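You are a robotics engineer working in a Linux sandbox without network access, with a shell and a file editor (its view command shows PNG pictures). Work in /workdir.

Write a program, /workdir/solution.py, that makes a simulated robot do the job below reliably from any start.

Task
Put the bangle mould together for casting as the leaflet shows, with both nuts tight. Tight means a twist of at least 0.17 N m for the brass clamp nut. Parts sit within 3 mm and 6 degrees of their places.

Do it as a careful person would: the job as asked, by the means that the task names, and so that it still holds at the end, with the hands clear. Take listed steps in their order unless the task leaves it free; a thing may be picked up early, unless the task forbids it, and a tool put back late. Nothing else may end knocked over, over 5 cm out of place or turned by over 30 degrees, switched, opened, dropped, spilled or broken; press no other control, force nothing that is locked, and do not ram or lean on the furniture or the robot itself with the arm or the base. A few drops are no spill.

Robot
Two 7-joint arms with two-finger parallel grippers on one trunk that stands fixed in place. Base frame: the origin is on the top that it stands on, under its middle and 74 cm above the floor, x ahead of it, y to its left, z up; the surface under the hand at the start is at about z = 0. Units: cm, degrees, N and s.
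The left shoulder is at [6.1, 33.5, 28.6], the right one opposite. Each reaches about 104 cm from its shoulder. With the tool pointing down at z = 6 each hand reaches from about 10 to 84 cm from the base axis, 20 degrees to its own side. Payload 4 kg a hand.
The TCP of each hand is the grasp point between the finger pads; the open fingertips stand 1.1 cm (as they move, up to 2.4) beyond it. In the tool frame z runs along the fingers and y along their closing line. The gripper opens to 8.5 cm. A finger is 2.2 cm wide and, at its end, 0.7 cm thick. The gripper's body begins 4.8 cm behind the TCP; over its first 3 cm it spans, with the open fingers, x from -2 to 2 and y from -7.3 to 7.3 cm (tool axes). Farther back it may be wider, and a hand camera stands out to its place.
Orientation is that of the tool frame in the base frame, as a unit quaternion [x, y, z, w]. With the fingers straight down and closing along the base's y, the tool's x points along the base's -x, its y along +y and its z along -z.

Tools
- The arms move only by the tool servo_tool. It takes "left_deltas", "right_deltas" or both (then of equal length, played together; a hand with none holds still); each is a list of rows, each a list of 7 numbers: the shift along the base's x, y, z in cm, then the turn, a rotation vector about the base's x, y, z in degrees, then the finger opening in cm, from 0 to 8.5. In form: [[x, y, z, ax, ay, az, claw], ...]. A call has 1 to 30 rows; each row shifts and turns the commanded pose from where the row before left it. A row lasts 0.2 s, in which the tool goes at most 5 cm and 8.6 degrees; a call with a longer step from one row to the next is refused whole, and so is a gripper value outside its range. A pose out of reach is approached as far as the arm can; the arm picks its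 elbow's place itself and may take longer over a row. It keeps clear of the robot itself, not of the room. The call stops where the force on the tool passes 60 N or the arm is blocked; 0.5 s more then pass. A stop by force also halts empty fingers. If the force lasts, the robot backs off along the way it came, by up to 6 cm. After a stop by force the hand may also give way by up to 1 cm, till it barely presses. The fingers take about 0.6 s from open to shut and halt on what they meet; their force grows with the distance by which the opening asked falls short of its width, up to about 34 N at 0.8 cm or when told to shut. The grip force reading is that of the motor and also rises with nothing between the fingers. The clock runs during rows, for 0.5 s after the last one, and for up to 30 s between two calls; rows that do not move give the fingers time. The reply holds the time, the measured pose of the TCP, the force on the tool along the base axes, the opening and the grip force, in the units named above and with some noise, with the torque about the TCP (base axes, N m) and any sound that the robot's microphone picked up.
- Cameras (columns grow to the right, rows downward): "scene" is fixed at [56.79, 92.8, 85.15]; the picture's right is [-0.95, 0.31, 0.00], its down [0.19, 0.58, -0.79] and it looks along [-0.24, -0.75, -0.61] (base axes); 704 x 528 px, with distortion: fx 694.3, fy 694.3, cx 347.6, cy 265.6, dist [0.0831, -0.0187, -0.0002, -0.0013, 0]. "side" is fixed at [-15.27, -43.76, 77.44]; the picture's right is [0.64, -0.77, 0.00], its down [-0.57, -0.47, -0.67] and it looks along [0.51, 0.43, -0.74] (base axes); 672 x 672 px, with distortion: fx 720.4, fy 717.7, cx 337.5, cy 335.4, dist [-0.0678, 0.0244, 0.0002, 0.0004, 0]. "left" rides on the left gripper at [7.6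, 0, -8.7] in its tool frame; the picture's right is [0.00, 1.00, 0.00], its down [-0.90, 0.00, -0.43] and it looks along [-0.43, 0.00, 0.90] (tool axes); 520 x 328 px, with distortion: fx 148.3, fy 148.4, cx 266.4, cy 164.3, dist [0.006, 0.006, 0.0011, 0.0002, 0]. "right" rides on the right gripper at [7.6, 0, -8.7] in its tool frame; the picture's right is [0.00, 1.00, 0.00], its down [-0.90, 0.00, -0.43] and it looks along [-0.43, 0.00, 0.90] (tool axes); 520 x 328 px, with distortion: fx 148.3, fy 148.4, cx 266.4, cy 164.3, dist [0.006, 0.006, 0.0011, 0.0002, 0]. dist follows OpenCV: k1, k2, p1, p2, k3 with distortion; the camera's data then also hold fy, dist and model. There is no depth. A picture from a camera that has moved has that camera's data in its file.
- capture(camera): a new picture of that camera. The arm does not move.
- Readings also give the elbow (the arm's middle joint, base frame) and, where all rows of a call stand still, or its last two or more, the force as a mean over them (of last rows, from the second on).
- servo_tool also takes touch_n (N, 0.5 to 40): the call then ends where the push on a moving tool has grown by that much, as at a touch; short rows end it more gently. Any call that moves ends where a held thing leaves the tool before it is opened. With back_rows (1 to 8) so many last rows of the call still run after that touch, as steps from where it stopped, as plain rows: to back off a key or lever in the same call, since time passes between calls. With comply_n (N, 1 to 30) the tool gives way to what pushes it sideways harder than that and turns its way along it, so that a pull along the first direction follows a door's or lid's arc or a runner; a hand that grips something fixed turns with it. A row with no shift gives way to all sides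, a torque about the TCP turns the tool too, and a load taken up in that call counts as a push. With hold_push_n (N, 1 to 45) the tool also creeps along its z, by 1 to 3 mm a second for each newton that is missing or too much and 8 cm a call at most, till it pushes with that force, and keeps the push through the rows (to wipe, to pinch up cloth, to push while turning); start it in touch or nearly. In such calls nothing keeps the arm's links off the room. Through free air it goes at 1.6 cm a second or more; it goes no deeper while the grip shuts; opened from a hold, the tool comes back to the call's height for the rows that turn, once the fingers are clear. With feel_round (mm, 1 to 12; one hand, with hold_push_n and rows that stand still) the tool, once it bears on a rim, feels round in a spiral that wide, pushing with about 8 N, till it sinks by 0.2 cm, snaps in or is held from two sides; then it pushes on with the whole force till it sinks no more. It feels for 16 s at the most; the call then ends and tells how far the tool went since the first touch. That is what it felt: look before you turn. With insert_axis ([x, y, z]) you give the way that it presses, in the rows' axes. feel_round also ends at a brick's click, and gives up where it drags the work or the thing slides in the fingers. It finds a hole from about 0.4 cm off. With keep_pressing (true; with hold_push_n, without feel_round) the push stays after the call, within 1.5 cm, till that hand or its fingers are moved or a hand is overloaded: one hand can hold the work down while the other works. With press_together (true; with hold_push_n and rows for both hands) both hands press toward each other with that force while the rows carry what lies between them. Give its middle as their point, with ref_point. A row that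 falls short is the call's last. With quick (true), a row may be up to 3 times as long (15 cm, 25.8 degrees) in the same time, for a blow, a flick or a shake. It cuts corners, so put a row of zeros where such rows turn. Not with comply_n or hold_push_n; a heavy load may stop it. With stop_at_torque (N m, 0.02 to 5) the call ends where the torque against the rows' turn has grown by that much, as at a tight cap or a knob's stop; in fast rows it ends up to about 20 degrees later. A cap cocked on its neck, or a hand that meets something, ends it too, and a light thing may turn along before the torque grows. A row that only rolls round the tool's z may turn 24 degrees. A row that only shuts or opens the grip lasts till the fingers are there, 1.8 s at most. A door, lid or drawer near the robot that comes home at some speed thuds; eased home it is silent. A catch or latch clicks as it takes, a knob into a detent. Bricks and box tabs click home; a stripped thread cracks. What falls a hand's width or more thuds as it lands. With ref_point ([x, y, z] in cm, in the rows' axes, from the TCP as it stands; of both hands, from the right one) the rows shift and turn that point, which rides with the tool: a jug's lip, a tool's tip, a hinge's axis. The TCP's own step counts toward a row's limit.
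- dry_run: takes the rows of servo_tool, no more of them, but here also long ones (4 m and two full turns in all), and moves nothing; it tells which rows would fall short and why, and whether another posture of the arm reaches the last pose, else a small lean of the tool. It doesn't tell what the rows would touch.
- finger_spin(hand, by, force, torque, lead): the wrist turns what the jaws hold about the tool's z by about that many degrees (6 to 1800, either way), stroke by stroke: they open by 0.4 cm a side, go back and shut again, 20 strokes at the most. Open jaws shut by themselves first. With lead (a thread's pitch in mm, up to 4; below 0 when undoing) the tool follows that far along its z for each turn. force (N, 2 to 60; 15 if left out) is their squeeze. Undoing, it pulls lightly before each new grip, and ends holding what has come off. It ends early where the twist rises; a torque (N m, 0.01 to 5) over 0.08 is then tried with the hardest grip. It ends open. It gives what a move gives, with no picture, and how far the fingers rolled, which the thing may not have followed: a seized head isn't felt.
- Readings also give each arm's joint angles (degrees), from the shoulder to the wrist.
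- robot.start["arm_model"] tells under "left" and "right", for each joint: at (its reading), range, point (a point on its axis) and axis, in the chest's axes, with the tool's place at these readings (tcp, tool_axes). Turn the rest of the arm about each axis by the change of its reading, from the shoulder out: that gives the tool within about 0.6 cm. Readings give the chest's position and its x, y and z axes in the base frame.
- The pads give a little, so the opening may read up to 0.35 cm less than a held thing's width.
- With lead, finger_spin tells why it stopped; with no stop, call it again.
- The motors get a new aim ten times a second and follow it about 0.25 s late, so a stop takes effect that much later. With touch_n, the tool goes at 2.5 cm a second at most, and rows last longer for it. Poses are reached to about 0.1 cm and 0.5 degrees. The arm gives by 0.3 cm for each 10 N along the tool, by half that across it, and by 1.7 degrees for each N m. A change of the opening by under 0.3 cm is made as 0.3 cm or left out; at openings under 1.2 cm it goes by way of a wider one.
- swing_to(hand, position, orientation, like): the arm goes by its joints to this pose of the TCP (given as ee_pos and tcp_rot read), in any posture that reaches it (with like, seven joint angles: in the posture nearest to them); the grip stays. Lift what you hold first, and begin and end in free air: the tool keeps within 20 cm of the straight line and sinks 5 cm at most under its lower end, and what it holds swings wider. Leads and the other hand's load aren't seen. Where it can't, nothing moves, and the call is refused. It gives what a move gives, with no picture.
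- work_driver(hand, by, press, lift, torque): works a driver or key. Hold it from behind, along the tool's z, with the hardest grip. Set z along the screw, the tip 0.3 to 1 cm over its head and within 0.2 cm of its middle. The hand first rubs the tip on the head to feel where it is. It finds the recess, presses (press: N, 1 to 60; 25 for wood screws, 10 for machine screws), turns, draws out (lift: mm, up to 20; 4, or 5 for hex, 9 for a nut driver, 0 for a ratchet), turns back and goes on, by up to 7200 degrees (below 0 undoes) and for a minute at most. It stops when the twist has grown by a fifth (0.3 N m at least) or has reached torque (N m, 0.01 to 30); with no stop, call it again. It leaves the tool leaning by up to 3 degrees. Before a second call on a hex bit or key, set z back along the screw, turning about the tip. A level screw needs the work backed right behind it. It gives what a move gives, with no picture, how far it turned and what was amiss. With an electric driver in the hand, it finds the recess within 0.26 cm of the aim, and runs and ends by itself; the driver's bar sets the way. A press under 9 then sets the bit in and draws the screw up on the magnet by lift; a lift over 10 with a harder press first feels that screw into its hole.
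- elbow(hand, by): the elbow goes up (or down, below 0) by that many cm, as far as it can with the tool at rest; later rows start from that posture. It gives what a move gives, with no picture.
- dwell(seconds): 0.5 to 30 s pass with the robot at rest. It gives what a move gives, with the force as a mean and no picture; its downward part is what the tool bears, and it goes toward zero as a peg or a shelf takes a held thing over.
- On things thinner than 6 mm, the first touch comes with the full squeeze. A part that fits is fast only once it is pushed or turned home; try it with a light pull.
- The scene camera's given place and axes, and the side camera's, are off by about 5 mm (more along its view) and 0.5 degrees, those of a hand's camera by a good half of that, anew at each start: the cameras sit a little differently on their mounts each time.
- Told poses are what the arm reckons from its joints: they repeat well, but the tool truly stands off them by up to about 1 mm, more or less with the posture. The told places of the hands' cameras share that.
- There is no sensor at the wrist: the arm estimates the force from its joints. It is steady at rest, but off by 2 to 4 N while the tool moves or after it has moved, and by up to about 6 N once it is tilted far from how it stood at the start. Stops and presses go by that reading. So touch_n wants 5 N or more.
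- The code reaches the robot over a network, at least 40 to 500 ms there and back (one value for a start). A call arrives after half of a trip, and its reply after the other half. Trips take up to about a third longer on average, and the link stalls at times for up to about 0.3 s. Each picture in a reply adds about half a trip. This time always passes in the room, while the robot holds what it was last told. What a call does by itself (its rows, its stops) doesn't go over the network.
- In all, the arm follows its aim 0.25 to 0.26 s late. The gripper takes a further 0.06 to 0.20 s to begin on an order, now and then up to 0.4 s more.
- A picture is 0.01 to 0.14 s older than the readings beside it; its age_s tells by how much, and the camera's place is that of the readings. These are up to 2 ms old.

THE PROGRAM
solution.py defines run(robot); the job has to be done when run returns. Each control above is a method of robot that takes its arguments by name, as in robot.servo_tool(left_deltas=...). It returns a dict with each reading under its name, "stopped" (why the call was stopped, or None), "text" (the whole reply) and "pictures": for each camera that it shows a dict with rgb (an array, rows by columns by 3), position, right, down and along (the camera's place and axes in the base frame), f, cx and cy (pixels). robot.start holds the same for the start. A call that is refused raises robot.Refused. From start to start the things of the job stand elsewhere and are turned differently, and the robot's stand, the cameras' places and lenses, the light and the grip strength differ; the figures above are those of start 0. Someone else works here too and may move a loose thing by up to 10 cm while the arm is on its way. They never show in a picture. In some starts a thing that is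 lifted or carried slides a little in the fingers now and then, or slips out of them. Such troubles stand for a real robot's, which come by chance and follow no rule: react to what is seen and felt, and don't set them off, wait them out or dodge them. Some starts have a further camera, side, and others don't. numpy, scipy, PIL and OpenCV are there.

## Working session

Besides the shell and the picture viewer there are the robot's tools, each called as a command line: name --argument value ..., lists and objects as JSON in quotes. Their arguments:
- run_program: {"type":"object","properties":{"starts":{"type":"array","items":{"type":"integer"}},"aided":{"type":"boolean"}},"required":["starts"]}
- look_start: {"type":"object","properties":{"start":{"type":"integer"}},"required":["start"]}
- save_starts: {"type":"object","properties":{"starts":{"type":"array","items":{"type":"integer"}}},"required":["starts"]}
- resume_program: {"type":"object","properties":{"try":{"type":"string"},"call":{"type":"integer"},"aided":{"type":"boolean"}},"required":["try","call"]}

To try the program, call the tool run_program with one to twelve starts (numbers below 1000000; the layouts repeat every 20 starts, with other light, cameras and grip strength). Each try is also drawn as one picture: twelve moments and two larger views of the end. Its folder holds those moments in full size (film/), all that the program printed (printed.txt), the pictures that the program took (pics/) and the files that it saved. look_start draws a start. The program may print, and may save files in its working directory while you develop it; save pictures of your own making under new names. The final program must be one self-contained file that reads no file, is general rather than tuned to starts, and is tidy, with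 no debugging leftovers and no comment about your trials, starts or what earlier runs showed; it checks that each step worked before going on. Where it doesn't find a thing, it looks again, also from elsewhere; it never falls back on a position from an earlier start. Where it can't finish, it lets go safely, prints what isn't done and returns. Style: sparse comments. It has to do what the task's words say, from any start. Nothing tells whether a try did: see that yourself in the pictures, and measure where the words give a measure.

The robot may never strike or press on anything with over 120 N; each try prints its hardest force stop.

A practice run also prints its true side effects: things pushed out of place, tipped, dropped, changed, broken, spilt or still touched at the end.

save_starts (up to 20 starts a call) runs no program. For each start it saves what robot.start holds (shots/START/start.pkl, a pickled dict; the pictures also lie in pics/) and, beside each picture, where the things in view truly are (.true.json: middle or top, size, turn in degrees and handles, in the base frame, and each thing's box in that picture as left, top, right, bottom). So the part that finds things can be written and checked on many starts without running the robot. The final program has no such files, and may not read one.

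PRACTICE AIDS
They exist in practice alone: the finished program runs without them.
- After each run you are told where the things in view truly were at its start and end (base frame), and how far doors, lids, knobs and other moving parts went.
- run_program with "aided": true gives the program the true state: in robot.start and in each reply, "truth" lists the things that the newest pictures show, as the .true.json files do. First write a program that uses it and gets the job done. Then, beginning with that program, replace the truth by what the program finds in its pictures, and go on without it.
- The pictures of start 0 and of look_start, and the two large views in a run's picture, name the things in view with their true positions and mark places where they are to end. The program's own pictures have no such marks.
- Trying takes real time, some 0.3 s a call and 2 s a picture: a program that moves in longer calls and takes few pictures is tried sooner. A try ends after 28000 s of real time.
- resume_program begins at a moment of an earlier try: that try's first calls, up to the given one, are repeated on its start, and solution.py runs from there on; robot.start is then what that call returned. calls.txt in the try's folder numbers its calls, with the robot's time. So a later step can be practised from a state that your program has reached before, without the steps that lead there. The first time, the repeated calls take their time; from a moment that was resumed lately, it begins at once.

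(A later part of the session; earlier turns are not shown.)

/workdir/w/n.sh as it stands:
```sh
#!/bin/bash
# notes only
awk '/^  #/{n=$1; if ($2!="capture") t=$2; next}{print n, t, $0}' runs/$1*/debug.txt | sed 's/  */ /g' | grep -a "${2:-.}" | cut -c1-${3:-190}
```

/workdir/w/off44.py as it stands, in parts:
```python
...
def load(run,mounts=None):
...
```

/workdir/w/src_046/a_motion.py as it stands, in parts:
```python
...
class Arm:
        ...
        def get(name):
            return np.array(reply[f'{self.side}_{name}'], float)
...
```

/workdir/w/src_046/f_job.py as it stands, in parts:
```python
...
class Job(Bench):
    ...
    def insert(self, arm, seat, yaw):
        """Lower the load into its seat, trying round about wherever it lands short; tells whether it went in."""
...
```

```bash
cd /workdir; python - <<'E'
import pickle,glob,re,collections
c=collections.Counter()
for f in sorted(glob.glob('runs/04[3-6]*/log.pkl')):
    L=pickle.load(open(f,'rb'))
    for n,kw,o in L:
        for l in o.get('text','').split('\n'):
            if not l.startswith(('t:','left_','right_','chest','left joints','right joints')):
                c[re.sub(r'[-\d.]+','#',l)[:170]]+=1
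for k,v in c.most_common(): print(v,k)
L=pickle.load(open('runs/046_start144/log.pkl','rb'))
for i in (372,373,374,376): print(L[i][2]['text']); print()
E
```

```text
4923 taken
436 stopped in row # (right hand): the force on the tool changed by as much as was asked; the commanded pose now lies on the row's line, as far along as the tool got
288 fingers rolled: #
288 strokes: #
141 stopped in row # (left hand): the force on the tool changed by as much as was asked; the commanded pose now lies on the row's line, as far along as the tool got
137 stopped: the twist at the wrist rose to the torque asked for
34 stops so far: #
9 stopped in row # (left hand): the held thing left the tool; the commanded pose is now the measured one
9 stopped (left hand): the held thing left the tool; the commanded pose is now the measured one
5 stopped in row # (right hand): the held thing left the tool; the commanded pose is now the measured one
4 the right upper arm leant on something, up to # N
3 stopped (right hand): the held thing left the tool; the commanded pose is now the measured one
2 heard: thud
2 stopped in row # (right hand): the arm was blocked (upper arm on something outside); the commanded pose is now the measured one
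t: 1090.3
left_ee_pos: [27.99, 33.98, 25.0]
left_tcp_rot: [1.0, -0.001, -0.002, -0.001]
left_contact_force: [0.9, -0.8, -0.7]
left_wrist_torque: [0.12, 0.29, -0.19]
left_gripper_width: 8.47
left_grip_force: 0.0
left_joint angles: [-0.2, -8.2, 2.2, 125.2, 0.5, 63.1, 2.2]
left_elbow: [0.09, 33.49, 70.21]
right_ee_pos: [25.09, -24.86, 19.02]
right_tcp_rot: [0.607, 0.673, 0.281, -0.315]
right_contact_force: [-1.1, 1.4, 2.9]
right_wrist_torque: [-0.54, -0.19, -0.04]
right_gripper_width: 8.51
right_grip_force: 0.1
right_joint angles: [-19.2, 20.9, 20.8, 137.9, -40.8, 71.4, 168.3]
right_elbow: [20.2, -38.5, 67.79]
chest position: [-0.01, 0.0, 28.58]
chest axes: [[1.0, 0.0, 0.0], [0.0, 1.0, 0.0], [0.0, 0.0, 1.0]]

t: 1092.1
left_ee_pos: [27.99, 33.98, 25.0]
left_tcp_rot: [1.0, -0.001, -0.002, -0.001]
left_contact_force: [1.4, -0.4, -0.8]
left_wrist_torque: [0.06, 0.37, -0.15]
left_gripper_width: 8.47
left_grip_force: 0.0
left_joint angles: [-0.2, -8.1, 2.2, 125.2, 0.5, 63.1, 2.2]
left_elbow: [0.09, 33.49, 70.21]
right_ee_pos: [25.21, -24.81, 8.76]
right_tcp_rot: [0.604, 0.676, 0.28, -0.316]
right_contact_force: [-1.8, 1.6, 2.8]
right_wrist_torque: [-0.55, -0.2, -0.04]
right_gripper_width: 8.51
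right_grip_force: 0.0
right_joint angles: [-43.2, 42.3, -10.8, 140.3, -44.9, 43.2, 174.9]
right_elbow: [26.19, -52.69, 59.81]
right joints allow a turn about the tool's z of: [360.0, -150.0]
the right upper arm leant on something, up to 37 N
chest position: [-0.01, 0.0, 28.58]
chest axes: [[1.0, 0.0, 0.0], [0.0, 1.0, -0.0001], [0.0, 0.0001, 1.0]]
stops so far: 1
stopped in row 5 (right hand): the arm was blocked (upper arm on something outside); the commanded pose is now the measured one

t: 1095.5
left_ee_pos: [27.99, 33.98, 25.0]
left_tcp_rot: [1.0, -0.001, -0.002, -0.001]
left_contact_force: [1.4, -0.5, -1.0]
left_wrist_torque: [0.07, 0.36, -0.16]
left_gripper_width: 8.47
left_grip_force: 0.1
left_joint angles: [-0.2, -8.1, 2.2, 125.2, 0.5, 63.1, 2.2]
left_elbow: [0.09, 33.49, 70.21]
right_ee_pos: [25.11, -24.77, 19.07]
right_tcp_rot: [0.605, 0.676, 0.279, -0.315]
right_contact_force: [-1.7, -0.6, 1.6]
right_wrist_torque: [-0.33, -0.13, -0.1]
right_gripper_width: 8.51
right_grip_force: 0.1
right_joint angles: [-49.5, 21.6, -17.9, 136.7, -35.5, 62.2, 155.4]
right_elbow: [15.49, -44.99, 67.81]
right joints allow a turn about the tool's z of: [360.0, -190.0]
the right upper arm leant on something, up to 12 N
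chest position: [-0.01, 0.0, 28.58]
chest axes: [[1.0, 0.0, 0.0], [0.0, 1.0, 0.0], [0.0, 0.0, 1.0]]
stops so far: 1

t: 1100.0
left_ee_pos: [28.0, 33.96, 25.0]
left_tcp_rot: [1.0, -0.001, -0.002, -0.001]
left_contact_force: [1.2, -0.6, -0.8]
left_wrist_torque: [0.08, 0.35, -0.14]
left_gripper_width: 8.47
left_grip_force: 0.1
left_joint angles: [-0.2, -8.1, 2.2, 125.2, 0.5, 63.1, 2.2]
left_elbow: [0.09, 33.49, 70.21]
right_ee_pos: [25.21, -24.86, 8.73]
right_tcp_rot: [0.603, 0.678, 0.281, -0.312]
right_contact_force: [-2.9, 0.1, 0.9]
right_wrist_torque: [-0.26, -0.34, -0.16]
right_gripper_width: 8.51
right_grip_force: 0.0
right_joint angles: [-43.2, 42.2, -10.6, 140.4, -45.2, 43.1, 175.7]
right_elbow: [26.11, -52.7, 59.8]
right joints allow a turn about the tool's z of: [360.0, -150.0]
the right upper arm leant on something, up to 40 N
chest position: [-0.01, 0.0, 28.58]
chest axes: [[1.0, 0.0, 0.0], [0.0, 1.0, -0.0001], [0.0, 0.0001, 1.0]]
stops so far: 2
stopped in row 5 (right hand): the arm was blocked (upper arm on something outside); the commanded pose is now the measured one
```

View /workdir/runs/046_start144/film.png

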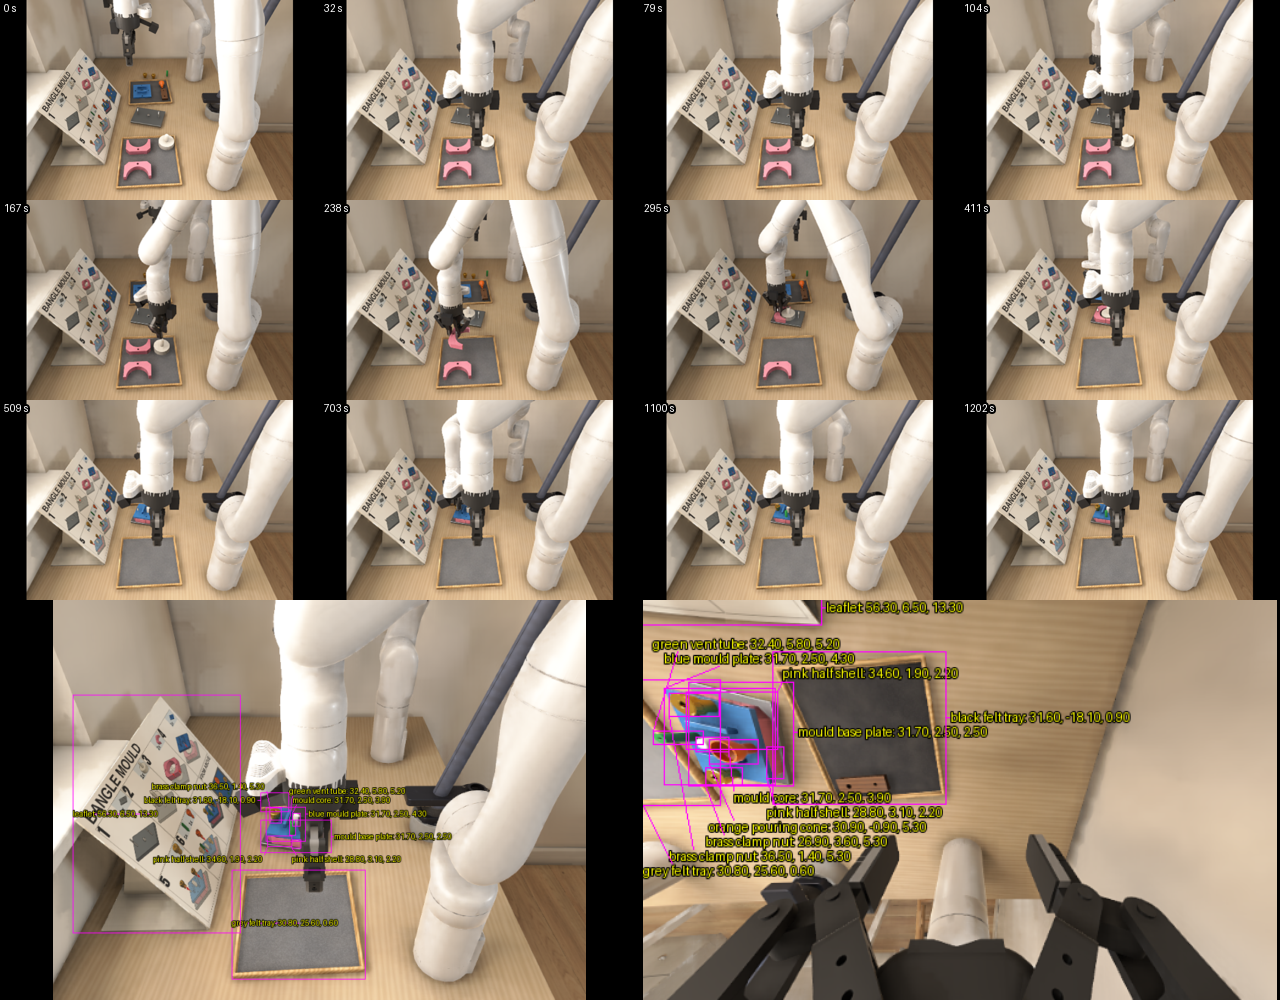

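```bash
cd /workdir; python - <<'E'
import pickle,glob,re,collections,numpy as np
np.set_printoptions(suppress=True,precision=0,linewidth=200)
L=pickle.load(open('runs/046_start144/log.pkl','rb'))
print(L[0][2]['arm_model']['right']['range'])
for f in sorted(glob.glob('runs/04[3-6]*/log.pkl')):
    L=pickle.load(open(f,'rb'))
    if L[0][0]!='start' or 'right_elbow' not in L[0][2]: continue
    ey={'left':[], 'right':[]}; J=[]; dev=[]; sw=[]
    last={s:np.array(L[0][2][s+'_joint angles']) for s in ey}
    for i,(n,kw,o) in enumerate(L[1:],1):
        if 't' not in o or 'left_elbow' not in o: continue
        h=kw.get('hand') or ('left' if 'left_deltas' in kw else 'right')
        j=np.array(o[h+'_joint angles']); ey[h].append(o[h+'_elbow'][1]); J.append(abs(j))
        if n=='swing_to': dev.append((abs(j-kw['like']).max().round(),i))
        if n=='servo_tool': sw.append((abs(j[2]-last[h][2]).round(),i))
        last[h]=j
    room=[l for l in open(f.replace('log.pkl','debug.txt')) if l.startswith('room')]
    print(f[5:-8], 'elbow y',max(ey['left'] or [0]),min(ey['right'] or [0]),'J',np.max(J,0),'swingdev',*max(dev),'swivel',*max(sw), room[0][room[0].rindex('['):].strip().replace('np.float64','') if room else '')
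E
```

```text
[[-175.0, 175.0], [-126.0, 126.0], [-175.0, 175.0], [2.0, 145.0], [-175.0, 175.0], [-117.0, 117.0], [-175.0, 175.0]]
043_start102 elbow y 48.2 -41.6 J [ 93.  56.  76. 142.  41.  86. 175.] swingdev 7.0 61 swivel 43.0 335 [(65.25), (51.5)]
043_start103 elbow y 34.71 -53.22 J [ 86.  60.  92. 140.  52.  90. 176.] swingdev 21.0 78 swivel 49.0 365 [(57.0), (62.5)]
043_start104 elbow y 35.4 -44.89 J [128.  55.  74. 142.  65.  93. 176.] swingdev 6.0 13 swivel 49.0 314 [(62.75), (57.25)]
043_start105 elbow y 37.91 -36.7 J [ 96.  46.  48. 142.  39.  80. 175.] swingdev 6.0 13 swivel 43.0 281 [(65.25), (51.0)]
043_start106 elbow y 36.19 -41.51 J [ 96.  47.  77. 141.  46.  82. 176.] swingdev 4.0 122 swivel 46.0 303 [(65.25), (51.75)]
043_start109 elbow y 39.0 -34.51 J [ 94.  51.  47. 142.  40.  79. 175.] swingdev 5.0 13 swivel 51.0 274 [(65.25), (47.25)]
043_start110 elbow y 36.01 -51.09 J [113.  53.  72. 142.  94.  97. 167.] swingdev 47.0 329 swivel 75.0 280 [(61.75), (57.0)]
043_start111 elbow y 57.1 -35.58 J [ 97.  56.  89. 142.  68.  79. 176.] swingdev 7.0 7 swivel 111.0 274 [(65.25), (51.0)]
043_start114 elbow y 35.9 -47.59 J [ 91.  61.  64. 142.  56. 100. 171.] swingdev 4.0 141 swivel 76.0 321 [(61.75), (57.0)]
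043_start118 elbow y 35.79 -39.19 J [ 98.  53.  71. 142.  61.  89. 168.] swingdev 6.0 7 swivel 66.0 280 [(63.0), (57.0)]
043_start119 elbow y 38.11 -50.71 J [ 94.  51.  86. 142.  64.  90. 176.] swingdev 7.0 53 swivel 87.0 335 [(61.75), (56.75)]
043_start91 elbow y 55.0 -41.01 J [ 98.  55.  88. 142.  75.  81. 176.] swingdev 112.0 219 swivel 113.0 415 [(65.25), (50.75)]
044_start120 elbow y 36.1 -48.11 J [ 81.  54.  83. 142.  56.  94. 174.] swingdev 6.0 7 swivel 61.0 282 [(63.25), (57.75)]
044_start121 elbow y 36.9 -41.72 J [ 88.  66.  68. 142.  71. 114. 165.] swingdev 89.0 141 swivel 72.0 349 [(57.75), (61.5)]
044_start123 elbow y 34.48 -37.19 J [ 86.  59.  84. 140.  97.  93. 176.] swingdev 5.0 13 swivel 66.0 307 [(57.5), (61.5)]
044_start127 elbow y 34.5 -38.28 J [ 81.  56.  63. 141.  52.  90. 171.] swingdev 7.0 13 swivel 55.0 286 [(57.5), (61.0)]
044_start128 elbow y 34.6 -40.41 J [ 75.  57.  65. 142.  57.  79. 167.] swingdev 15.0 164 swivel 69.0 368 [(52.25), (65.25)]
044_start131 elbow y 56.41 -40.49 J [ 98.  56.  88. 142.  68.  92. 176.] swingdev 151.0 375 swivel 113.0 306 [(65.25), (51.75)]
044_start132 elbow y 39.09 -41.29 J [ 67.  47.  55. 142. 104.  83. 152.] swingdev 35.0 121 swivel 29.0 377 [(65.25), (51.5)]
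044_start133 elbow y 34.71 -44.89 J [ 83.  56.  71. 141.  61. 100. 169.] swingdev 69.0 121 swivel 59.0 329 [(52.75), (65.25)]
044_start134 elbow y 35.9 -51.41 J [ 91.  68.  79. 142.  56. 112. 171.] swingdev 6.0 13 swivel 64.0 277 [(62.5), (57.5)]
044_start135 elbow y 37.31 -42.49 J [114.  53.  70. 142.  60. 105. 164.] swingdev 6.0 13 swivel 94.0 273 [(56.75), (62.25)]
044_start136 elbow y 34.51 -42.49 J [ 80.  54.  65. 142.  57.  93. 172.] swingdev 6.0 7 swivel 44.0 315 [(56.75), (61.75)]
044_start137 elbow y 42.4 -36.7 J [ 92.  49.  59. 142.  45.  84. 176.] swingdev 7.0 7 swivel 46.0 334 [(65.25), (51.75)]
045_start132 elbow y 34.61 -34.69 J [ 99.  53.  45. 142.  48.  83. 172.] swingdev 6.0 61 swivel 50.0 197 
046_start140 elbow y 36.0 -48.99 J [ 80.  55.  82. 142.  56.  89. 174.] swingdev 6.0 212 swivel 48.0 370 [(62.75), (56.25)]
046_start141 elbow y 34.5 -41.91 J [ 90.  53.  87. 142.  59.  83. 166.] swingdev 4.0 106 swivel 63.0 273 [(57.5), (62.5)]
046_start142 elbow y 43.91 -41.99 J [ 93.  48.  62. 142.  41.  84. 175.] swingdev 7.0 162 swivel 43.0 368 [(65.25), (51.25)]
046_start143 elbow y 34.59 -40.1 J [ 86.  57.  92. 140.  51.  89. 176.] swingdev 6.0 37 swivel 72.0 327 [(57.75), (61.5)]
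046_start144 elbow y 34.51 -52.7 J [ 92.  55.  76. 142.  65.  88. 176.] swingdev 4.0 372 swivel 46.0 323 [(62.0), (56.75)]
046_start145 elbow y 37.99 -38.71 J [ 98.  46.  59. 142.  39.  82. 174.] swingdev 5.0 7 swivel 43.0 298 [(65.25), (52.25)]
046_start146 elbow y 35.9 -36.1 J [127.  58.  76. 141.  45.  99. 176.] swingdev 6.0 60 swivel 48.0 337 [(65.25), (51.25)]
046_start147 elbow y 34.49 -35.0 J [ 80.  56.  59. 141.  52.  93. 171.] swingdev 7.0 7 swivel 44.0 318 [(57.25), (61.5)]
046_start148 elbow y 34.49 -41.41 J [ 71.  57.  65. 141.  57. 102. 168.] swingdev 5.0 7 swivel 67.0 272 [(51.75), (65.25)]
046_start149 elbow y 50.1 -34.49 J [ 95.  49. 100. 142.  35.  90. 170.] swingdev 6.0 13 swivel 44.0 320 [(65.25), (47.0)]
046_start150 elbow y 36.01 -39.4 J [ 98.  52.  72. 142.  61.  84. 166.] swingdev 8.0 61 swivel 79.0 312 [(62.5), (57.5)]
046_start151 elbow y 35.39 -41.5 J [ 98.  56.  88. 142.  68.  86. 176.] swingdev 166.0 376 swivel 113.0 307 [(65.25), (52.25)]
```

```bash
cd /workdir; python - <<'E'
import pickle,glob,re,collections,numpy as np
np.set_printoptions(suppress=True,precision=0,linewidth=200)
for r in ['043_start110','044_start134','043_start119','043_start103','046_start140','046_start151','046_start149','044_start120']:
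    L=pickle.load(open(f'runs/{r}/log.pkl','rb'))
    print(r)
    show=set()
    for i,(n,kw,o) in enumerate(L[1:],1):
        if 't' not in o or 'left_elbow' not in o: continue
        h=kw.get('hand') or ('left' if 'left_deltas' in kw else 'right')
        if abs(o[h+'_elbow'][1])>47: show|={i-1,i}
    for i in sorted(show)[:14]:
        n,kw,o=L[i]
        if 't' not in o or 'left_elbow' not in o: continue
        h=kw.get('hand') or ('left' if 'left_deltas' in kw else 'right')
        print('  ',i,n,h,o[h+'_ee_pos'],'E',o[h+'_elbow'],np.array(o[h+'_joint angles']),o.get('fingers rolled',''),o.get('strokes',''))
E
```

```text
043_start110
   1 servo_tool left [54.04, 5.67, 35.73] E [28.79, 23.9, 62.8] [ 23.  36. -15.  48.   9.  97. 145.]  
   2 servo_tool right [36.29, -28.27, 33.81] E [14.61, -51.09, 65.61] [113. -29.  71. 103.  28.  88. 135.]  
044_start134
   1 servo_tool left [44.92, 9.62, 32.48] E [21.12, 29.72, 67.71] [ 15.  22. -24.  78.   9.  82. 141.]  
   2 servo_tool right [47.19, -26.94, 33.09] E [23.3, -47.49, 64.11] [-37.  33. -79.  84.  33.  89. 140.]  
   345 swing_to right [39.95, -41.46, 9.99] E [32.39, -50.79, 56.1] [-33.  50. -26.  89.  11.  80. 159.]  
   346 servo_tool right [39.92, -41.42, 7.91] E [33.3, -51.2, 54.99] [-33.  52. -26.  89.  12.  78. 159.]  
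   350 servo_tool right [43.65, -33.3, 7.93] E [36.7, -47.3, 53.58] [-24.  54. -28.  84.   8.  78. 151.]  
   352 servo_tool right [43.65, -33.27, 7.94] E [36.7, -47.2, 53.6] [-24.  54. -28.  85.   8.  78. 151.]  
   353 servo_tool right [43.65, -33.27, 7.94] E [36.7, -47.2, 53.6] [-24.  54. -28.  85.   8.  78. 151.]  
   354 servo_tool right [43.68, -33.27, 3.99] E [38.28, -47.62, 51.21] [-23.  58. -27.  85.  10.  74. 151.]  
   355 servo_tool right [43.72, -33.28, 3.65] E [38.49, -47.7, 51.0] [-23.  58. -27.  85.  10.  74. 151.]  
   356 servo_tool right [43.73, -33.27, 3.73] E [38.41, -47.68, 50.99] [-23.  58. -27.  85.  10.  74. 151.]  
   357 servo_tool right [43.74, -33.28, 3.73] E [38.41, -47.68, 50.99] [-23.  58. -27.  85.  10.  74. 151.]  
043_start119
   1 servo_tool left [45.12, 8.88, 31.02] E [21.91, 29.4, 67.42] [ 15.  23. -26.  79.  10.  80. 140.]  
   2 servo_tool right [45.46, -29.8, 32.5] E [21.91, -50.71, 63.28] [-45.  35. -86.  88.  35.  90. 140.]  
043_start103
   1 servo_tool left [44.72, 10.75, 31.05] E [21.7, 31.51, 67.6] [  8.  22. -33.  82.  12.  80. 139.]  
   2 servo_tool right [44.7, -30.89, 30.99] E [22.41, -53.22, 61.69] [-48.  39. -92.  92.  39.  90. 136.]  
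046_start140
   1 servo_tool left [43.92, 13.64, 31.07] E [19.8, 32.9, 68.29] [  3.  20. -33.  86.  11.  78. 143.]  
   2 servo_tool right [46.47, -28.1, 32.67] E [22.91, -48.99, 63.71] [-41.  34. -82.  86.  34.  89. 140.]  
046_start151
046_start149
   0 start right [44.47, -11.78, 28.41] E [22.1, -32.39, 67.39] [  4.  23. -36.  86.  14.  75. 138.]  
   1 servo_tool left [37.79, 26.2, 34.43] E [17.39, 50.1, 65.3] [ -53.   30. -100.   96.   30.   90.  131.]  
044_start120
   1 servo_tool left [43.38, 15.19, 33.98] E [18.21, 33.61, 68.9] [  0.  17. -35.  83.  10.  82. 145.]  
   2 servo_tool right [47.02, -27.24, 35.32] E [23.7, -48.11, 63.71] [-38.  34. -83.  80.  34.  94. 139.]  
```

```bash
cd /workdir; python - <<'E'
import pickle,glob,re,collections,numpy as np
np.set_printoptions(suppress=True,precision=0,linewidth=200)
for r,a,b in [('046_start151',300,316),('046_start151',368,392),('044_start121',136,146),('044_start133',116,125),('043_start110',325,334)]:
    L=pickle.load(open(f'runs/{r}/log.pkl','rb'))
    print(r)
    for i in range(a,b):
        n,kw,o=L[i]
        if 't' not in o or 'left_elbow' not in o: continue
        h=kw.get('hand') or ('left' if 'left_deltas' in kw else 'right')
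        print('  ',i,n,h,o[h+'_ee_pos'],'E',o[h+'_elbow'],np.array(o[h+'_joint angles']),np.array(kw.get('like',[])),o.get('fingers rolled',''),o.get('strokes',''))
E
w/s.sh 046_start151
```

```text
046_start151
   300 servo_tool left [16.07, 10.65, 8.13] E [33.1, 26.69, 60.18] [ 15.  42. -74. 140.  63.  47. 124.] []  
   301 finger_spin left [16.06, 10.68, 7.92] E [39.81, 26.19, 52.7] [ 13.  56. -87. 140.  68.  62. 175.] [] 780.0 5
   302 servo_tool left [16.01, 10.64, 8.12] E [39.79, 26.31, 52.81] [ 13.  56. -87. 139.  68.  63. 176.] []  
   303 finger_spin left [16.07, 10.74, 7.88] E [33.08, 26.71, 60.11] [ 15.  42. -73. 140.  63.  46. 115.] [] 322.0 4
   304 servo_tool left [16.07, 10.75, 8.08] E [33.1, 26.91, 60.19] [ 15.  42. -74. 139.  62.  46. 116.] []  
   305 finger_spin left [16.07, 10.75, 8.08] E [35.0, 26.8, 58.48] [ 14.  46. -77. 139.  64.  50. 132.] [] 11.0 2
   306 servo_tool left [16.12, 10.77, 12.62] E [33.61, 30.89, 60.3] [  7.  42. -88. 136.  53.  57. 140.] []  
   307 servo_tool left [16.08, 10.8, 12.6] E [6.99, 25.2, 69.92] [  87.   10.   25.  138.   -8.   33. -104.] []  
   308 swing_to left [22.71, 4.71, 13.63] E [13.0, 22.31, 68.7] [  59.   18.    0.  122.   -0.   40. -108.] [  59.   18.    0.  123.   -0.   40. -108.]  
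   310 servo_tool left [24.83, 11.17, 13.63] E [12.59, 25.8, 69.48] [ 51.  13.   2. 129.  -1.  38. -97.] []  
   312 servo_tool left [15.85, 10.58, 13.6] E [9.3, 27.51, 70.2] [  64.    9.   -2.  136.    1.   36. -115.] []  
   314 swing_to left [28.03, 33.99, 25.02] E [-0.01, 33.4, 70.19] [ -1.  -8.   2. 125.   0.  63.   2.] [ -3.  -8.   0. 125.   0.  63.   3.]  
   315 swing_to right [30.54, 4.5, 13.56] E [18.7, -16.11, 64.99] [ 55.  30.  -3. 101.   2.  50.  93.] [ 57.  30.   0. 101.   0.  49.  95.]  
046_start151
   368 servo_tool left [20.19, -28.69, 8.94] E [14.41, 5.69, 59.49] [  74.   43.    5.   97.  -52.   21. -108.] []  
   369 servo_tool left [20.2, -28.69, 3.81] E [18.0, 3.99, 56.6] [  68.   48.   -3.   98.  -57.   13. -100.] []  
   370 servo_tool left [20.17, -28.66, 2.66] E [19.0, 3.61, 55.79] [ 67.  50.  -6.  98. -58.  11. -98.] []  
   371 servo_tool left [20.17, -28.69, 2.7] E [19.0, 3.61, 55.79] [ 67.  50.  -5.  97. -58.  11. -98.] []  
   373 servo_tool left [20.19, -28.65, 5.21] E [16.89, 4.4, 57.49] [  70.   47.   -1.   97.  -56.   15. -102.] []  
   375 servo_tool left [20.21, -28.7, 9.01] E [14.3, 5.68, 59.49] [  74.   43.    6.   97.  -52.   21. -107.] []  
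   376 swing_to left [22.32, -18.52, 14.78] E [16.89, 3.5, 56.61] [ 71.  48.  13.  66. -23.  81. -38.] [ 52.  12.   0. 110.   0.  58. 128.]  
   377 servo_tool left [22.33, -18.52, 18.77] E [16.58, 4.6, 57.83] [ 71.  46.  13.  63. -23.  86. -39.] []  
   378 servo_tool left [22.32, -18.52, 18.76] E [16.59, 4.6, 57.7] [ 71.  46.  13.  63. -23.  86. -39.] []  
   379 servo_tool left [22.32, -18.52, 18.76] E [16.59, 4.6, 57.7] [ 71.  46.  13.  63. -23.  86. -39.] []  
   380 swing_to left [25.99, 3.97, 22.05] E [11.29, 26.28, 69.79] [ 56.  12.   0. 110.   0.  58.  20.] [ 55.  12.   0. 110.   0.  58.  20.]  
   382 swing_to left [25.99, 19.04, 22.05] E [4.99, 34.59, 70.57] [ 42.  -2.   7. 127.   0.  56.  40.] [ 35.  -2.   0. 126.   0.  56.  40.]  
   384 swing_to left [27.98, 34.0, 25.03] E [-0.11, 33.3, 70.21] [ -2.  -8.   1. 125.   0.  63.  78.] [ -3.  -8.   0. 125.   0.  63.  78.]  
   386 swing_to left [28.01, 34.06, 24.98] E [-0.0, 32.91, 70.22] [ -6.  -8.  -2. 125.  -1.  63.   4.] [ -3.  -8.   0. 125.   0.  63.   3.]  
   387 swing_to right [26.02, -3.91, 21.97] E [11.71, -26.2, 69.7] [ 53.  12.  -2. 110.   1.  58.  19.] [ 55.  12.   0. 110.   0.  58.  20.]  
   389 swing_to right [26.04, -19.03, 22.0] E [5.0, -34.51, 70.61] [ 39.  -2.   4. 126.  -0.  56.  40.] [ 35.  -2.   0. 126.   0.  56.  40.]  
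   391 swing_to right [27.98, -33.99, 25.02] E [-0.11, -33.39, 70.19] [ -2.  -8.   1. 125.   0.  63.  78.] [ -3.  -8.   0. 125.   0.  63.  78.]  
044_start121
   136 servo_tool left [32.9, 22.14, 3.82] E [27.5, 30.19, 64.69] [  9.  31. -17. 135.  30.  18. 137.] []  
   138 servo_tool left [32.92, 22.08, 6.34] E [25.09, 32.1, 66.0] [  4.  27. -23. 133.  27.  24. 140.] []  
   140 servo_tool left [32.86, 22.11, 10.02] E [21.49, 34.01, 67.7] [ -2.  22. -30. 131.  21.  32. 146.] []  
   141 swing_to left [31.78, 16.74, 10.28] E [21.01, 29.3, 67.68] [ 16.  22. -20. 128.  14.  33. 107.] [ 56.  22.   0. 121.  -0.  36.  18.]  
   142 servo_tool left [31.75, 16.79, 14.24] E [17.3, 31.21, 69.1] [ 12.  16. -24. 125.   9.  40. 112.] []  
   143 servo_tool left [31.75, 16.79, 14.23] E [17.3, 31.21, 69.1] [ 12.  16. -24. 125.   9.  40. 112.] []  
   144 servo_tool left [31.75, 16.79, 14.23] E [17.3, 31.21, 69.1] [ 12.  16. -24. 125.   9.  40. 112.] []  
   145 swing_to left [26.03, 3.98, 21.97] E [11.39, 26.11, 69.72] [ 56.  12.   1. 110.  -0.  58. -85.] [ 55.  12.   0. 110.  -0.  58. -85.]  
044_start133
   116 servo_tool left [34.67, 19.42, 3.84] E [25.89, 24.21, 64.6] [ 25.  31.   0. 131.  -0.  18. -25.] []  
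   118 servo_tool left [34.72, 19.43, 6.32] E [23.49, 25.4, 66.11] [ 25.  27.   0. 130.  -0.  23. -25.] []  
   120 servo_tool left [34.77, 19.41, 10.08] E [20.09, 27.0, 67.79] [ 25.  21.   0. 127.  -0.  32. -25.] []  
   121 swing_to left [31.39, 13.06, 10.63] E [18.4, 24.4, 67.9] [ 37.  21.  -2. 126.   1.  33.  29.] [ 53.  21.   0. 124.  -0.  35.  98.]  
   122 servo_tool left [31.37, 13.06, 14.67] E [15.5, 26.7, 69.11] [ 36.  16.  -2. 123.   1.  42.  29.] []  
   123 servo_tool left [31.37, 13.06, 14.66] E [15.5, 26.7, 69.11] [ 36.  16.  -2. 123.   1.  42.  29.] []  
   124 servo_tool left [31.37, 13.06, 14.66] E [15.5, 26.7, 69.11] [ 36.  16.  -2. 123.   1.  42.  29.] []  
043_start110
   326 servo_tool right [19.21, -34.32, 7.51] E [24.99, -35.79, 66.01] [ -7.  27.  -5. 140.   5.  39.  -3.] []  
   328 servo_tool right [19.19, -34.33, 12.02] E [19.02, -35.3, 68.5] [ -8.  18.  -6. 137.   4.  50.  -1.] []  
   329 swing_to right [24.6, -25.58, 12.43] E [22.21, -28.31, 67.19] [ 18.  24.  -5. 125.   2.  57.  -3.] [ 65.  32.   0. 104.  -2.  69.  -3.]  
   330 servo_tool right [24.6, -25.62, 16.43] E [18.7, -29.7, 68.6] [ 17.  18.  -5. 122.   1.  65.  -2.] []  
   331 servo_tool right [24.6, -25.62, 16.43] E [18.7, -29.7, 68.6] [ 17.  18.  -5. 122.   1.  65.  -2.] []  
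   332 servo_tool right [24.6, -25.62, 16.42] E [18.7, -29.7, 68.6] [ 17.  18.  -5. 122.   1.  65.  -2.] []  
   333 swing_to right [28.01, -34.02, 25.03] E [0.01, -33.2, 70.19] [ -3.  -8.  -0. 125.   0.  63.   3.] [ -3.  -8.   0. 125.  -0.  63.   3.]  
cal l 0.94 cal r 0.90 
#33 102.8 core l 19,32 y180 l25 L:0.0 
#68 181.9 half shell l 28,27 y173 l5 L:0.0 P:0.49 
#105 244.1 half shell l 29,34 y-7 l-5 #121 !the left arm: stopped (left hand): the held thing left the too 
#137 307.7 half shell l 30,32 y-16 l-5 L:0.0 P:0.44 
#184 398.1 plate r 30,-15 y0 l0 L:-0.0 
#218 467.1 nut r 22,-13 y285 l0 G:-0.01 L:-0.0 
#253 524.7 nut r 21,-22 y210 l15 G:-0.02 L:-0.0 
#288 584.9 SPIN left N4.44/0.76 N3.96/0.74 
#313 816.2 SPIN right N4.58/0.62 N3.99/0.65 
#338 1058.2 pouring cone r 18,-29 y195 l30 RELAY #358 !the vent tube lies awkwardly 
#358 1105.6 vent tube l 20,-29 y-97 l30 RELAY #374 CH [0.28 0. 0.48] 0.0 0.85  #376 !the left arm: stopped (left hand): the held thing left the too 
#392 1207.0 vent tube l 24,-15 y84 l-40 G:-0.1 L:-0.0 
#430 1297.3 pouring cone r 30,-15 y270 l0 G:-0.02 L:0.7 0.7 -0.0 
#472 1368.2 REVIEW
```

```bash
cd /workdir; cat w/ed.py; python - <<'E'
import sys; sys.path.insert(0,'w')
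from ed import *
import inspect as I
print(I.signature(sub))
E
w/s.sh 046_start144; w/s.sh 046_start147; w/s.sh 046_start146; w/s.sh 046_start140
```

```text
def sub(p,*pairs):
    s=open(p).read()
    for a,b in zip(pairs[::2],pairs[1::2]):
        assert s.count(a)==1,(p,a,s.count(a))
        s=s.replace(a,b)
    open(p,'w').write(s)
def between(p,a,b,new):
    s=open(p).read();assert s.count(a)==1,(a,s.count(a));i=s.index(a);j=s.index(b,i+1) if b else len(s)
    open(p,'w').write(s[:i]+new+s[j:])
(p, *pairs)
cal l 0.97 cal r 0.97 
#33 104.2 core l 24,18 y135 l5 #40 !the core keeps moving 
#40 147.2 core l 26,21 y150 l5 L:0.0 
#74 201.4 half shell l 35,22 y182 l0 #88 !the half shell does not go into its place 
#94 245.8 half shell l 37,20 y75 l0 L:0.0 P:0.50 
#132 302.8 half shell l 35,29 y183 l0 L:0.0 P:0.42 
#177 371.5 plate r 36,-18 y4 l0 #199 CH [0.1 0. 0.04] -1.4 0.78  L:0.0 
#211 433.6 nut r 35,-33 y210 l0 G:-0.01 L:-0.0 
#246 491.3 nut r 30,-32 y180 l5 G:0.0 L:-0.0 
#281 546.8 SPIN right N4.55/0.64 N3.94/0.61 
#305 785.3 SPIN right N4.56/0.70 N3.92/0.68 
#329 1015.3 vent tube r 22,-34 y180 l20 G:0.0 L:0.7 0.8 -0.0 
#370 1078.1 pouring cone r 25,-25 y-84 l-50 #373 !the right arm: stopped in row 5 (right hand): the arm was bloc 
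#373 1092.1 pouring cone r 25,-25 y-84 l-50 #376 !the right arm: stopped in row 5 (right hand): the arm was bloc 
#376 1100.0 pouring cone r 25,-25 y-84 l-50 G:0.04 L:0.0 
#412 1183.9 REVIEW
cal l 0.98 cal r 0.98 
#33 99.5 core l 30,21 y195 l0 L:-0.0 
#67 166.6 half shell l 40,24 y180 l0 L:0.0 P:0.41 
#104 217.0 half shell l 40,18 y180 l0 #118 !the half shell does not go into its place 
#124 261.0 half shell l 41,16 y75 l0 L:0.0 P:0.47 
#170 322.1 plate r 40,-25 y180 l0 L:0.0 
#204 368.4 nut r 38,-34 y150 l0 G:0.01 L:-0.0 
#239 417.0 nut r 32,-27 y240 l0 G:0.01 L:-0.0 
#274 462.9 SPIN left N4.64/0.59 N3.95/0.57 
#299 696.0 SPIN right N4.53/0.65 N4.03/0.64 
#324 927.4 vent tube r 31,-22 y150 l0 #341 CH [-0.01 0. -0.17] -0.0 0.71  G:0.19 L:-0.0 
#359 978.4 pouring cone r 28,-19 y180 l0 G:-0.11 L:-0.0 
#394 1023.5 REVIEW
cal l 0.93 cal r 0.97 
#33 105.3 core l 28,29 y165 l5 #47 !the left arm: stopped in row 4 (left hand): the held thing lef 
#63 181.5 core l 28,29 y165 l5 #82 !the left arm: stopped in row 6 (left hand): the held thing lef 
#98 254.5 core l 31,14 y120 l0 L:-0.0 
#132 337.4 half shell l 38,25 y181 l0 L:0.0 P:0.42 
#169 397.5 half shell l 38,32 y181 l0 L:0.0 P:0.48 
#214 465.6 plate r 38,-13 y163 l0 #234 CH [0.06 0. 0.31] -1.0 0.80  L:-0.0 
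#248 523.6 nut r 41,-24 y150 l0 G:0.05 L:-0.0 
#283 579.5 nut r 34,-23 y165 l0 G:-0.1 L:-0.1 
#319 635.3 SPIN right N4.58/0.66 N3.96/0.67 
#343 875.1 SPIN right N4.51/0.59 N4.00/0.60 
#367 1106.4 vent tube r 30,-29 y195 l5 G:-0.01 L:0.7 0.7 -0.2 
#408 1171.0 pouring cone r 30,-9 y345 l-50 RELAY #416 !the pouring cone keeps moving 
#416 1192.7 pouring cone r 29,-9 y195 l0 G:-0.05 L:0.6 0.7 -0.0 
#459 1264.2 REVIEW
cal l 0.93 cal r 0.97 
#33 99.2 core l 23,24 y150 l15 L:-0.0 
#68 175.1 half shell l 32,30 y446 l0 L:0.0 P:0.40 
#106 237.4 half shell l 33,21 y169 l0 L:0.0 P:0.45 
#150 293.8 plate r 35,-20 y180 l0 L:0.0 
#184 342.2 nut r 29,-11 y195 l0 #199 !the right arm: stopped in row 3 (right hand): the held thing l 
#215 393.6 nut r 30,-32 y180 l5 #234 CH [0.04 0. 0.38] -0.0 0.71  G:-0.07 L:-0.1 
#250 451.3 pouring cone r 23,-13 y195 l0 RELAY #270 !the nut lies awkwardly 
#270 498.5 nut l 29,-15 y86 l-15 RELAY #292 !the nut lies awkwardly 
#292 563.3 nut l 33,18 y-90 l-45 RELAY #314 !the nut lies awkwardly 
#314 619.9 nut l 33,20 y195 l0 G:-0.03 L:-0.0 
#350 671.0 SPIN right N4.52/0.69 N4.00/0.69 
#376 909.6 SPIN left N4.62/0.59 N4.00/0.59 
#401 1141.8 vent tube r 25,-29 y195 l15 G:-0.15 L:0.7 0.7 0.7 0.7 0.7 -0.1 
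#452 1215.0 pouring cone r 35,-20 y165 l0 G:-0.02 L:0.7 0.7 0.7 0.7 -0.0 
#499 1279.9 REVIEW
```

```bash
cd /workdir; w/n.sh 046_start144 "" 230 | sed -n '/^#74 /,/^#96 /p' | head -40; echo; w/n.sh 046_start147 "" 230 | sed -n '/^#104 /,/^#126 /p' | head -40; echo;  w/n.sh 046_start146 "cone" 260
```

```text
#74 201.4 track base [-0.03 0.04 0. ] -0.02 m0.88 s0.96
#74 201.4 locate core [31.66 2.5 3.17] t0 y166.6 r0.86 m0.84 c0.53; [31.66 2.5 3.17] t0 y166.6 r0.86 m0.84 c0.53;
#74 201.4 PICK half shell left [ 35.07 22.3 3.73 182.18 0. 0. ] [ 19.94 30.9 0. 131.75 0.01 17.36 -22.13] 
#74 201.4 route 1.3 z11
#80 213.5 locate half shell [35.11 20.88 1.45] t0 y92.4 r1.02 m0.92 c0.92; [35.11 20.88 1.45] t0 y92.5 r1.02 m0.92 c0.92;
#86 224.8 in hand [-0.02 0. 0.06] 0.0 0.89 [0.89 0.9 ]
#88 226.7 in hand [-0. 0. 0.01] 0.0 0.87 [0.87 0.87]
#88 226.7 TROUBLE the half shell does not go into its place
#88 226.7 shift 4.9 [36.48 20.49 3.68 75. -0. 0. ]
#88 226.7 route 1.3 z10
#94 245.8 PICK half shell left [36.52 20.48 3.8 75.05 0. -0. ] [ 22.06 31.92 0. 128.08 0.01 20. 82.88] 
#94 245.8 route 1.3 z11
#101 257.2 locate half shell [35.17 20.89 1.45] t0 y-15.0 r1.03 m0.95 c0.83; [35.17 20.89 1.45] t0 y-15.0 r1.03 m0.95 c0.83;
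#107 268.2 in hand [-0.03 0. 0.06] 0.0 0.95 [0.95 0.95]
#109 270.2 in hand [-0.01 0. 0.01] 0.0 0.88 [0.88 0.89]
#109 270.2 route 1.3 z11
#112 273.9 in hand [-0. 0. -0.01] -0.0 0.83 [0.83 0.84]
#114 276.1 in hand [-0.01 0. 0.02] -0.0 0.86 [0.86 0.88]
#116 278.2 in hand [-0.01 0. 0.01] -0.0 0.80 [0.8 0.8]
#116 278.2 track base [0.09 0.04 0. ] 0.06 m0.85 s0.80
#116 278.2 PLACE half shell [36.24 1.44 5.74 76.64 0. 0. ] [ 46.04 37.01 0. 107.18 0. 35.81 57.32]
#118 280.2 in hand [-0. 0. 0.01] -0.0 0.76 [0.76 0.76]
#120 285.2 lowered 0 0.0 [0. 0. 0.] 0.0
#125 295.0 pressed 0 0.5032563577080937
#126 296.9 route 1.3 z11
#132 302.8 track base [-0.02 -0.03 0. ] -0.01 m0.84 s0.70
#132 302.8 shell [-0.03 -0.11 1.2 ] -0.71 m0.81 s1.00
#132 302.8 locate half shell [34.97 1.83 2.18] t0 y-14.0 r0.91 m0.81 c0.89; [34.97 1.83 2.18] t0 y-14.0 r0.91 m0.81 c0.89;
#132 302.8 PICK half shell left [ 34.78 29.09 3.65 182.56 0. 0. ] [ 7.46 30.05 0. 135.22 0.01 14.73 -10.03] 
#132 302.8 route 1.3 z9
#139 315.6 locate half shell [34.68 30.48 1.43] t0 y-87.5 r1.02 m0.93 c0.86; [34.68 30.48 1.43] t0 y-87.5 r1.02 m0.93 c0.86;
#145 326.2 in hand [-0.05 0. 0.08] -0.0 0.90 [0.9 0.92]
#147 328.1 in hand [ 0. -0. -0.] -0.0 0.89 [0.89 0.89]
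#147 328.1 route 1.3 z11
#150 334.0 in hand [-0.01 -0. -0.02] -0.0 0.84 [0.84 0.85]
#152 336.4 in hand [-0.02 -0. -0. ] 0.0 0.82 [0.82 0.82]
#154 338.4 in hand [-0.01 -0. -0.01] 0.0 0.80 [0.8 0.79]
#154 338.4 track base [-0.03 -0.03 0. ] -0.00 m0.89 s0.46
#154 338.4 shell [-0.03 -0.09 1.2 ] -0.43 m0.88 s0.86
#154 338.4 PLACE half shell [27.16 3.59 5.82 75.98 0.01 0. ] [ 54.04 31.04 0. 121.39 0.01 27.58 49.97]

#104 217.0 track base [-0. -0.03 0. ] 0.18 m0.82 s0.69
#104 217.0 shell [ 0.07 -0.01 1.2 ] -0.33 m0.79 s1.00
#104 217.0 locate half shell [37.81 -4.67 2.12] t0 y-77.6 r0.93 m0.83 c0.90; [37.81 -4.67 2.12] t0 y-77.6 r0.93 m0.83 c0.90;
#104 217.0 PICK half shell left [ 39.71 17.63 3.78 179.97 0. 0. ] [ 24.3 34.47 0. 120.66 0. 24.88 -24.27] 
#104 217.0 route 1.3 z10
#110 224.5 locate half shell [39.76 16.18 1.5 ] t0 y89.9 r1.06 m0.95 c0.93; [39.76 16.18 1.5 ] t0 y89.9 r1.06 m0.95 c0.93;
#116 234.5 in hand [-0.02 0. 0.01] -0.0 0.89 [0.89 0.89]
#118 236.0 in hand [0. 0. 0.] -0.0 0.87 [0.87 0.87]
#118 236.0 TROUBLE the half shell does not go into its place
#118 236.0 shift 4.5 [41.13 15.82 3.69 75. -0.11 0. ]
#118 236.0 route 1.3 z10
#124 261.0 PICK half shell left [41.21 15.78 3.78 74.79 0. -0. ] [ 25.85 35.93 0. 116.64 0. 27.43 79.35] 
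#124 261.0 route 1.3 z10
#131 268.3 locate half shell [39.83 16.19 1.49] t0 y-15.3 r1.08 m0.97 c0.93; [39.83 16.19 1.49] t0 y-15.3 r1.08 m0.97 c0.93;
#137 278.2 in hand [0.05 0. 0.02] 0.0 0.94 [0.94 0.95]
#139 279.7 in hand [-0. 0. 0.] 0.0 0.89 [0.89 0.9 ]
#139 279.7 route 1.3 z12
#143 290.3 in hand [0. 0. 0.04] 0.0 0.82 [0.82 0.84]
#145 292.2 in hand [-0.01 0. 0.04] 0.0 0.90 [0.9 0.9]
#147 293.9 in hand [-0. 0. 0.03] -0.0 0.81 [0.81 0.81]
#147 293.9 track base [-0.03 0.02 0. ] -0.04 m0.89 s0.50
#147 293.9 shell [ 0.07 -0.03 1.2 ] -0.23 m0.88 s0.87
#147 293.9 PLACE half shell [ 36.11 3.06 5.77 -167.62 -0.14 0. ] [ 44.74 35.86 0. 109.75 0.2 34.32 -57.29]
#149 295.5 in hand [0. 0. 0.03] 0.0 0.85 [0.85 0.85]
#151 300.0 lowered 0 0.0 [0. 0. 0.] 0.0
#163 315.3 pressed 0 0.46700249161832463
#164 317.0 route 1.3 z11
#170 322.1 track base [ 0. -0. 0.] 0.02 m0.93 s0.41
#170 322.1 shell [-0.06 0.07 1.2 ] 0.25 m0.79 s1.00
#170 322.1 shell [-0.08 -0.02 1.2 ] 0.03 m0.84 s0.95
#170 322.1 locate half shell [36.31 1.6 2.17] t0 y102.8 r0.91 m0.81 c0.89; [36.31 1.6 2.17] t0 y102.8 r0.91 m0.81 c0.89;
#170 322.1 PICK plate right [ 39.82 -24.92 3.65 180.09 0. 0. ] [ 13.23 33.22 0. 124.91 0. 21.87 -13.16] 
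#170 322.1 route 1.3 z25
#171 327.9 route 1.3 z10
#177 333.9 locate plate [ 39.84 -24.9 1.22] t0 y-89.8 r1.00 m0.89 c0.94; [ 39.84 -24.9 1.22] t0 y-89.8 r1.00 m0.89 c0.94;
#177 333.9 ports [0.27 0.32 0.36] [0.68 0.72 0.74] [ True True True]
#183 343.6 in hand [-0.01 0. 0.07] 0.0 0.94 [0.94 0.94]
#185 345.1 in hand [ 0.01 0. -0.01] 0.0 0.86 [0.86 0.87]
#185 345.1 route 1.3 z11
#188 348.6 in hand [0.05 0. 0.04] -0.5 0.71 [0.67 0.71]

#33 105.3 locate pouring cone [28.9 -8.83 3.04] t0 y0.0 r0.61 m0.58 c0.86; [28.9 -8.82 3.03] t0 y0.0 r0.61 m0.58 c0.86;
#63 181.5 locate pouring cone [28.89 -8.86 3. ] t0 y0.0 r0.59 m0.56 c0.85; [28.89 -8.86 2.99] t0 y0.0 r0.59 m0.56 c0.85;
#98 254.5 locate pouring cone [28.56 -8.81 5.18] t171 y-19.6 r0.62 m0.67 c0.81; [28.81 -8.8 3.21] t0 y-0.0 r0.60 m0.61 c0.78;
#408 1171.0 PICK pouring cone right [ 29.82 -9.17 5.57 345. -50. 0. ] [ 5.36 58.47 -25. 94.88 -10.37 69.62 145.29] RELAY 
#416 1192.7 locate pouring cone [28.9 -8.8 3.3] t0 y0.0 r0.68 m0.70 c0.76; [28.9 -8.8 3.32] t0 y0.0 r0.68 m0.70 c0.75;
#416 1192.7 TROUBLE the pouring cone keeps moving
#416 1192.7 PICK pouring cone right [ 28.9 -8.8 6.19 195. 0. 0. ] [ 46.37 28.35 0. 126.61 -0.01 25.04 -31.36] 
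#424 1210.9 locate pouring cone [28.88 -8.84 3.2 ] t0 y-0.0 r0.85 m0.75 c0.83; [28.81 -8.66 4.24] t0 y0.0 r0.43 m0.42 c0.65;
#439 1233.2 PLACE pouring cone [ 32.24 8.69 8.44 240. -0.24 0. ] [57.67 39.07 0. 95.01 -0.02 45.68 2.35]
#459 1264.2 locate pouring cone [32.23 8.68 5.5 ] t0 y4.5 r0.78 m0.73 c0.74; [32.05 8.78 6.46] t0 y4.5 r0.34 m0.36 c0.61;
#465 1273.8 locate pouring cone [32.21 8.73 5.51] t0 y4.7 r0.52 m0.49 c0.70; [32.21 8.73 5.51] t0 y0.0 r0.45 m0.50 c0.71;
```

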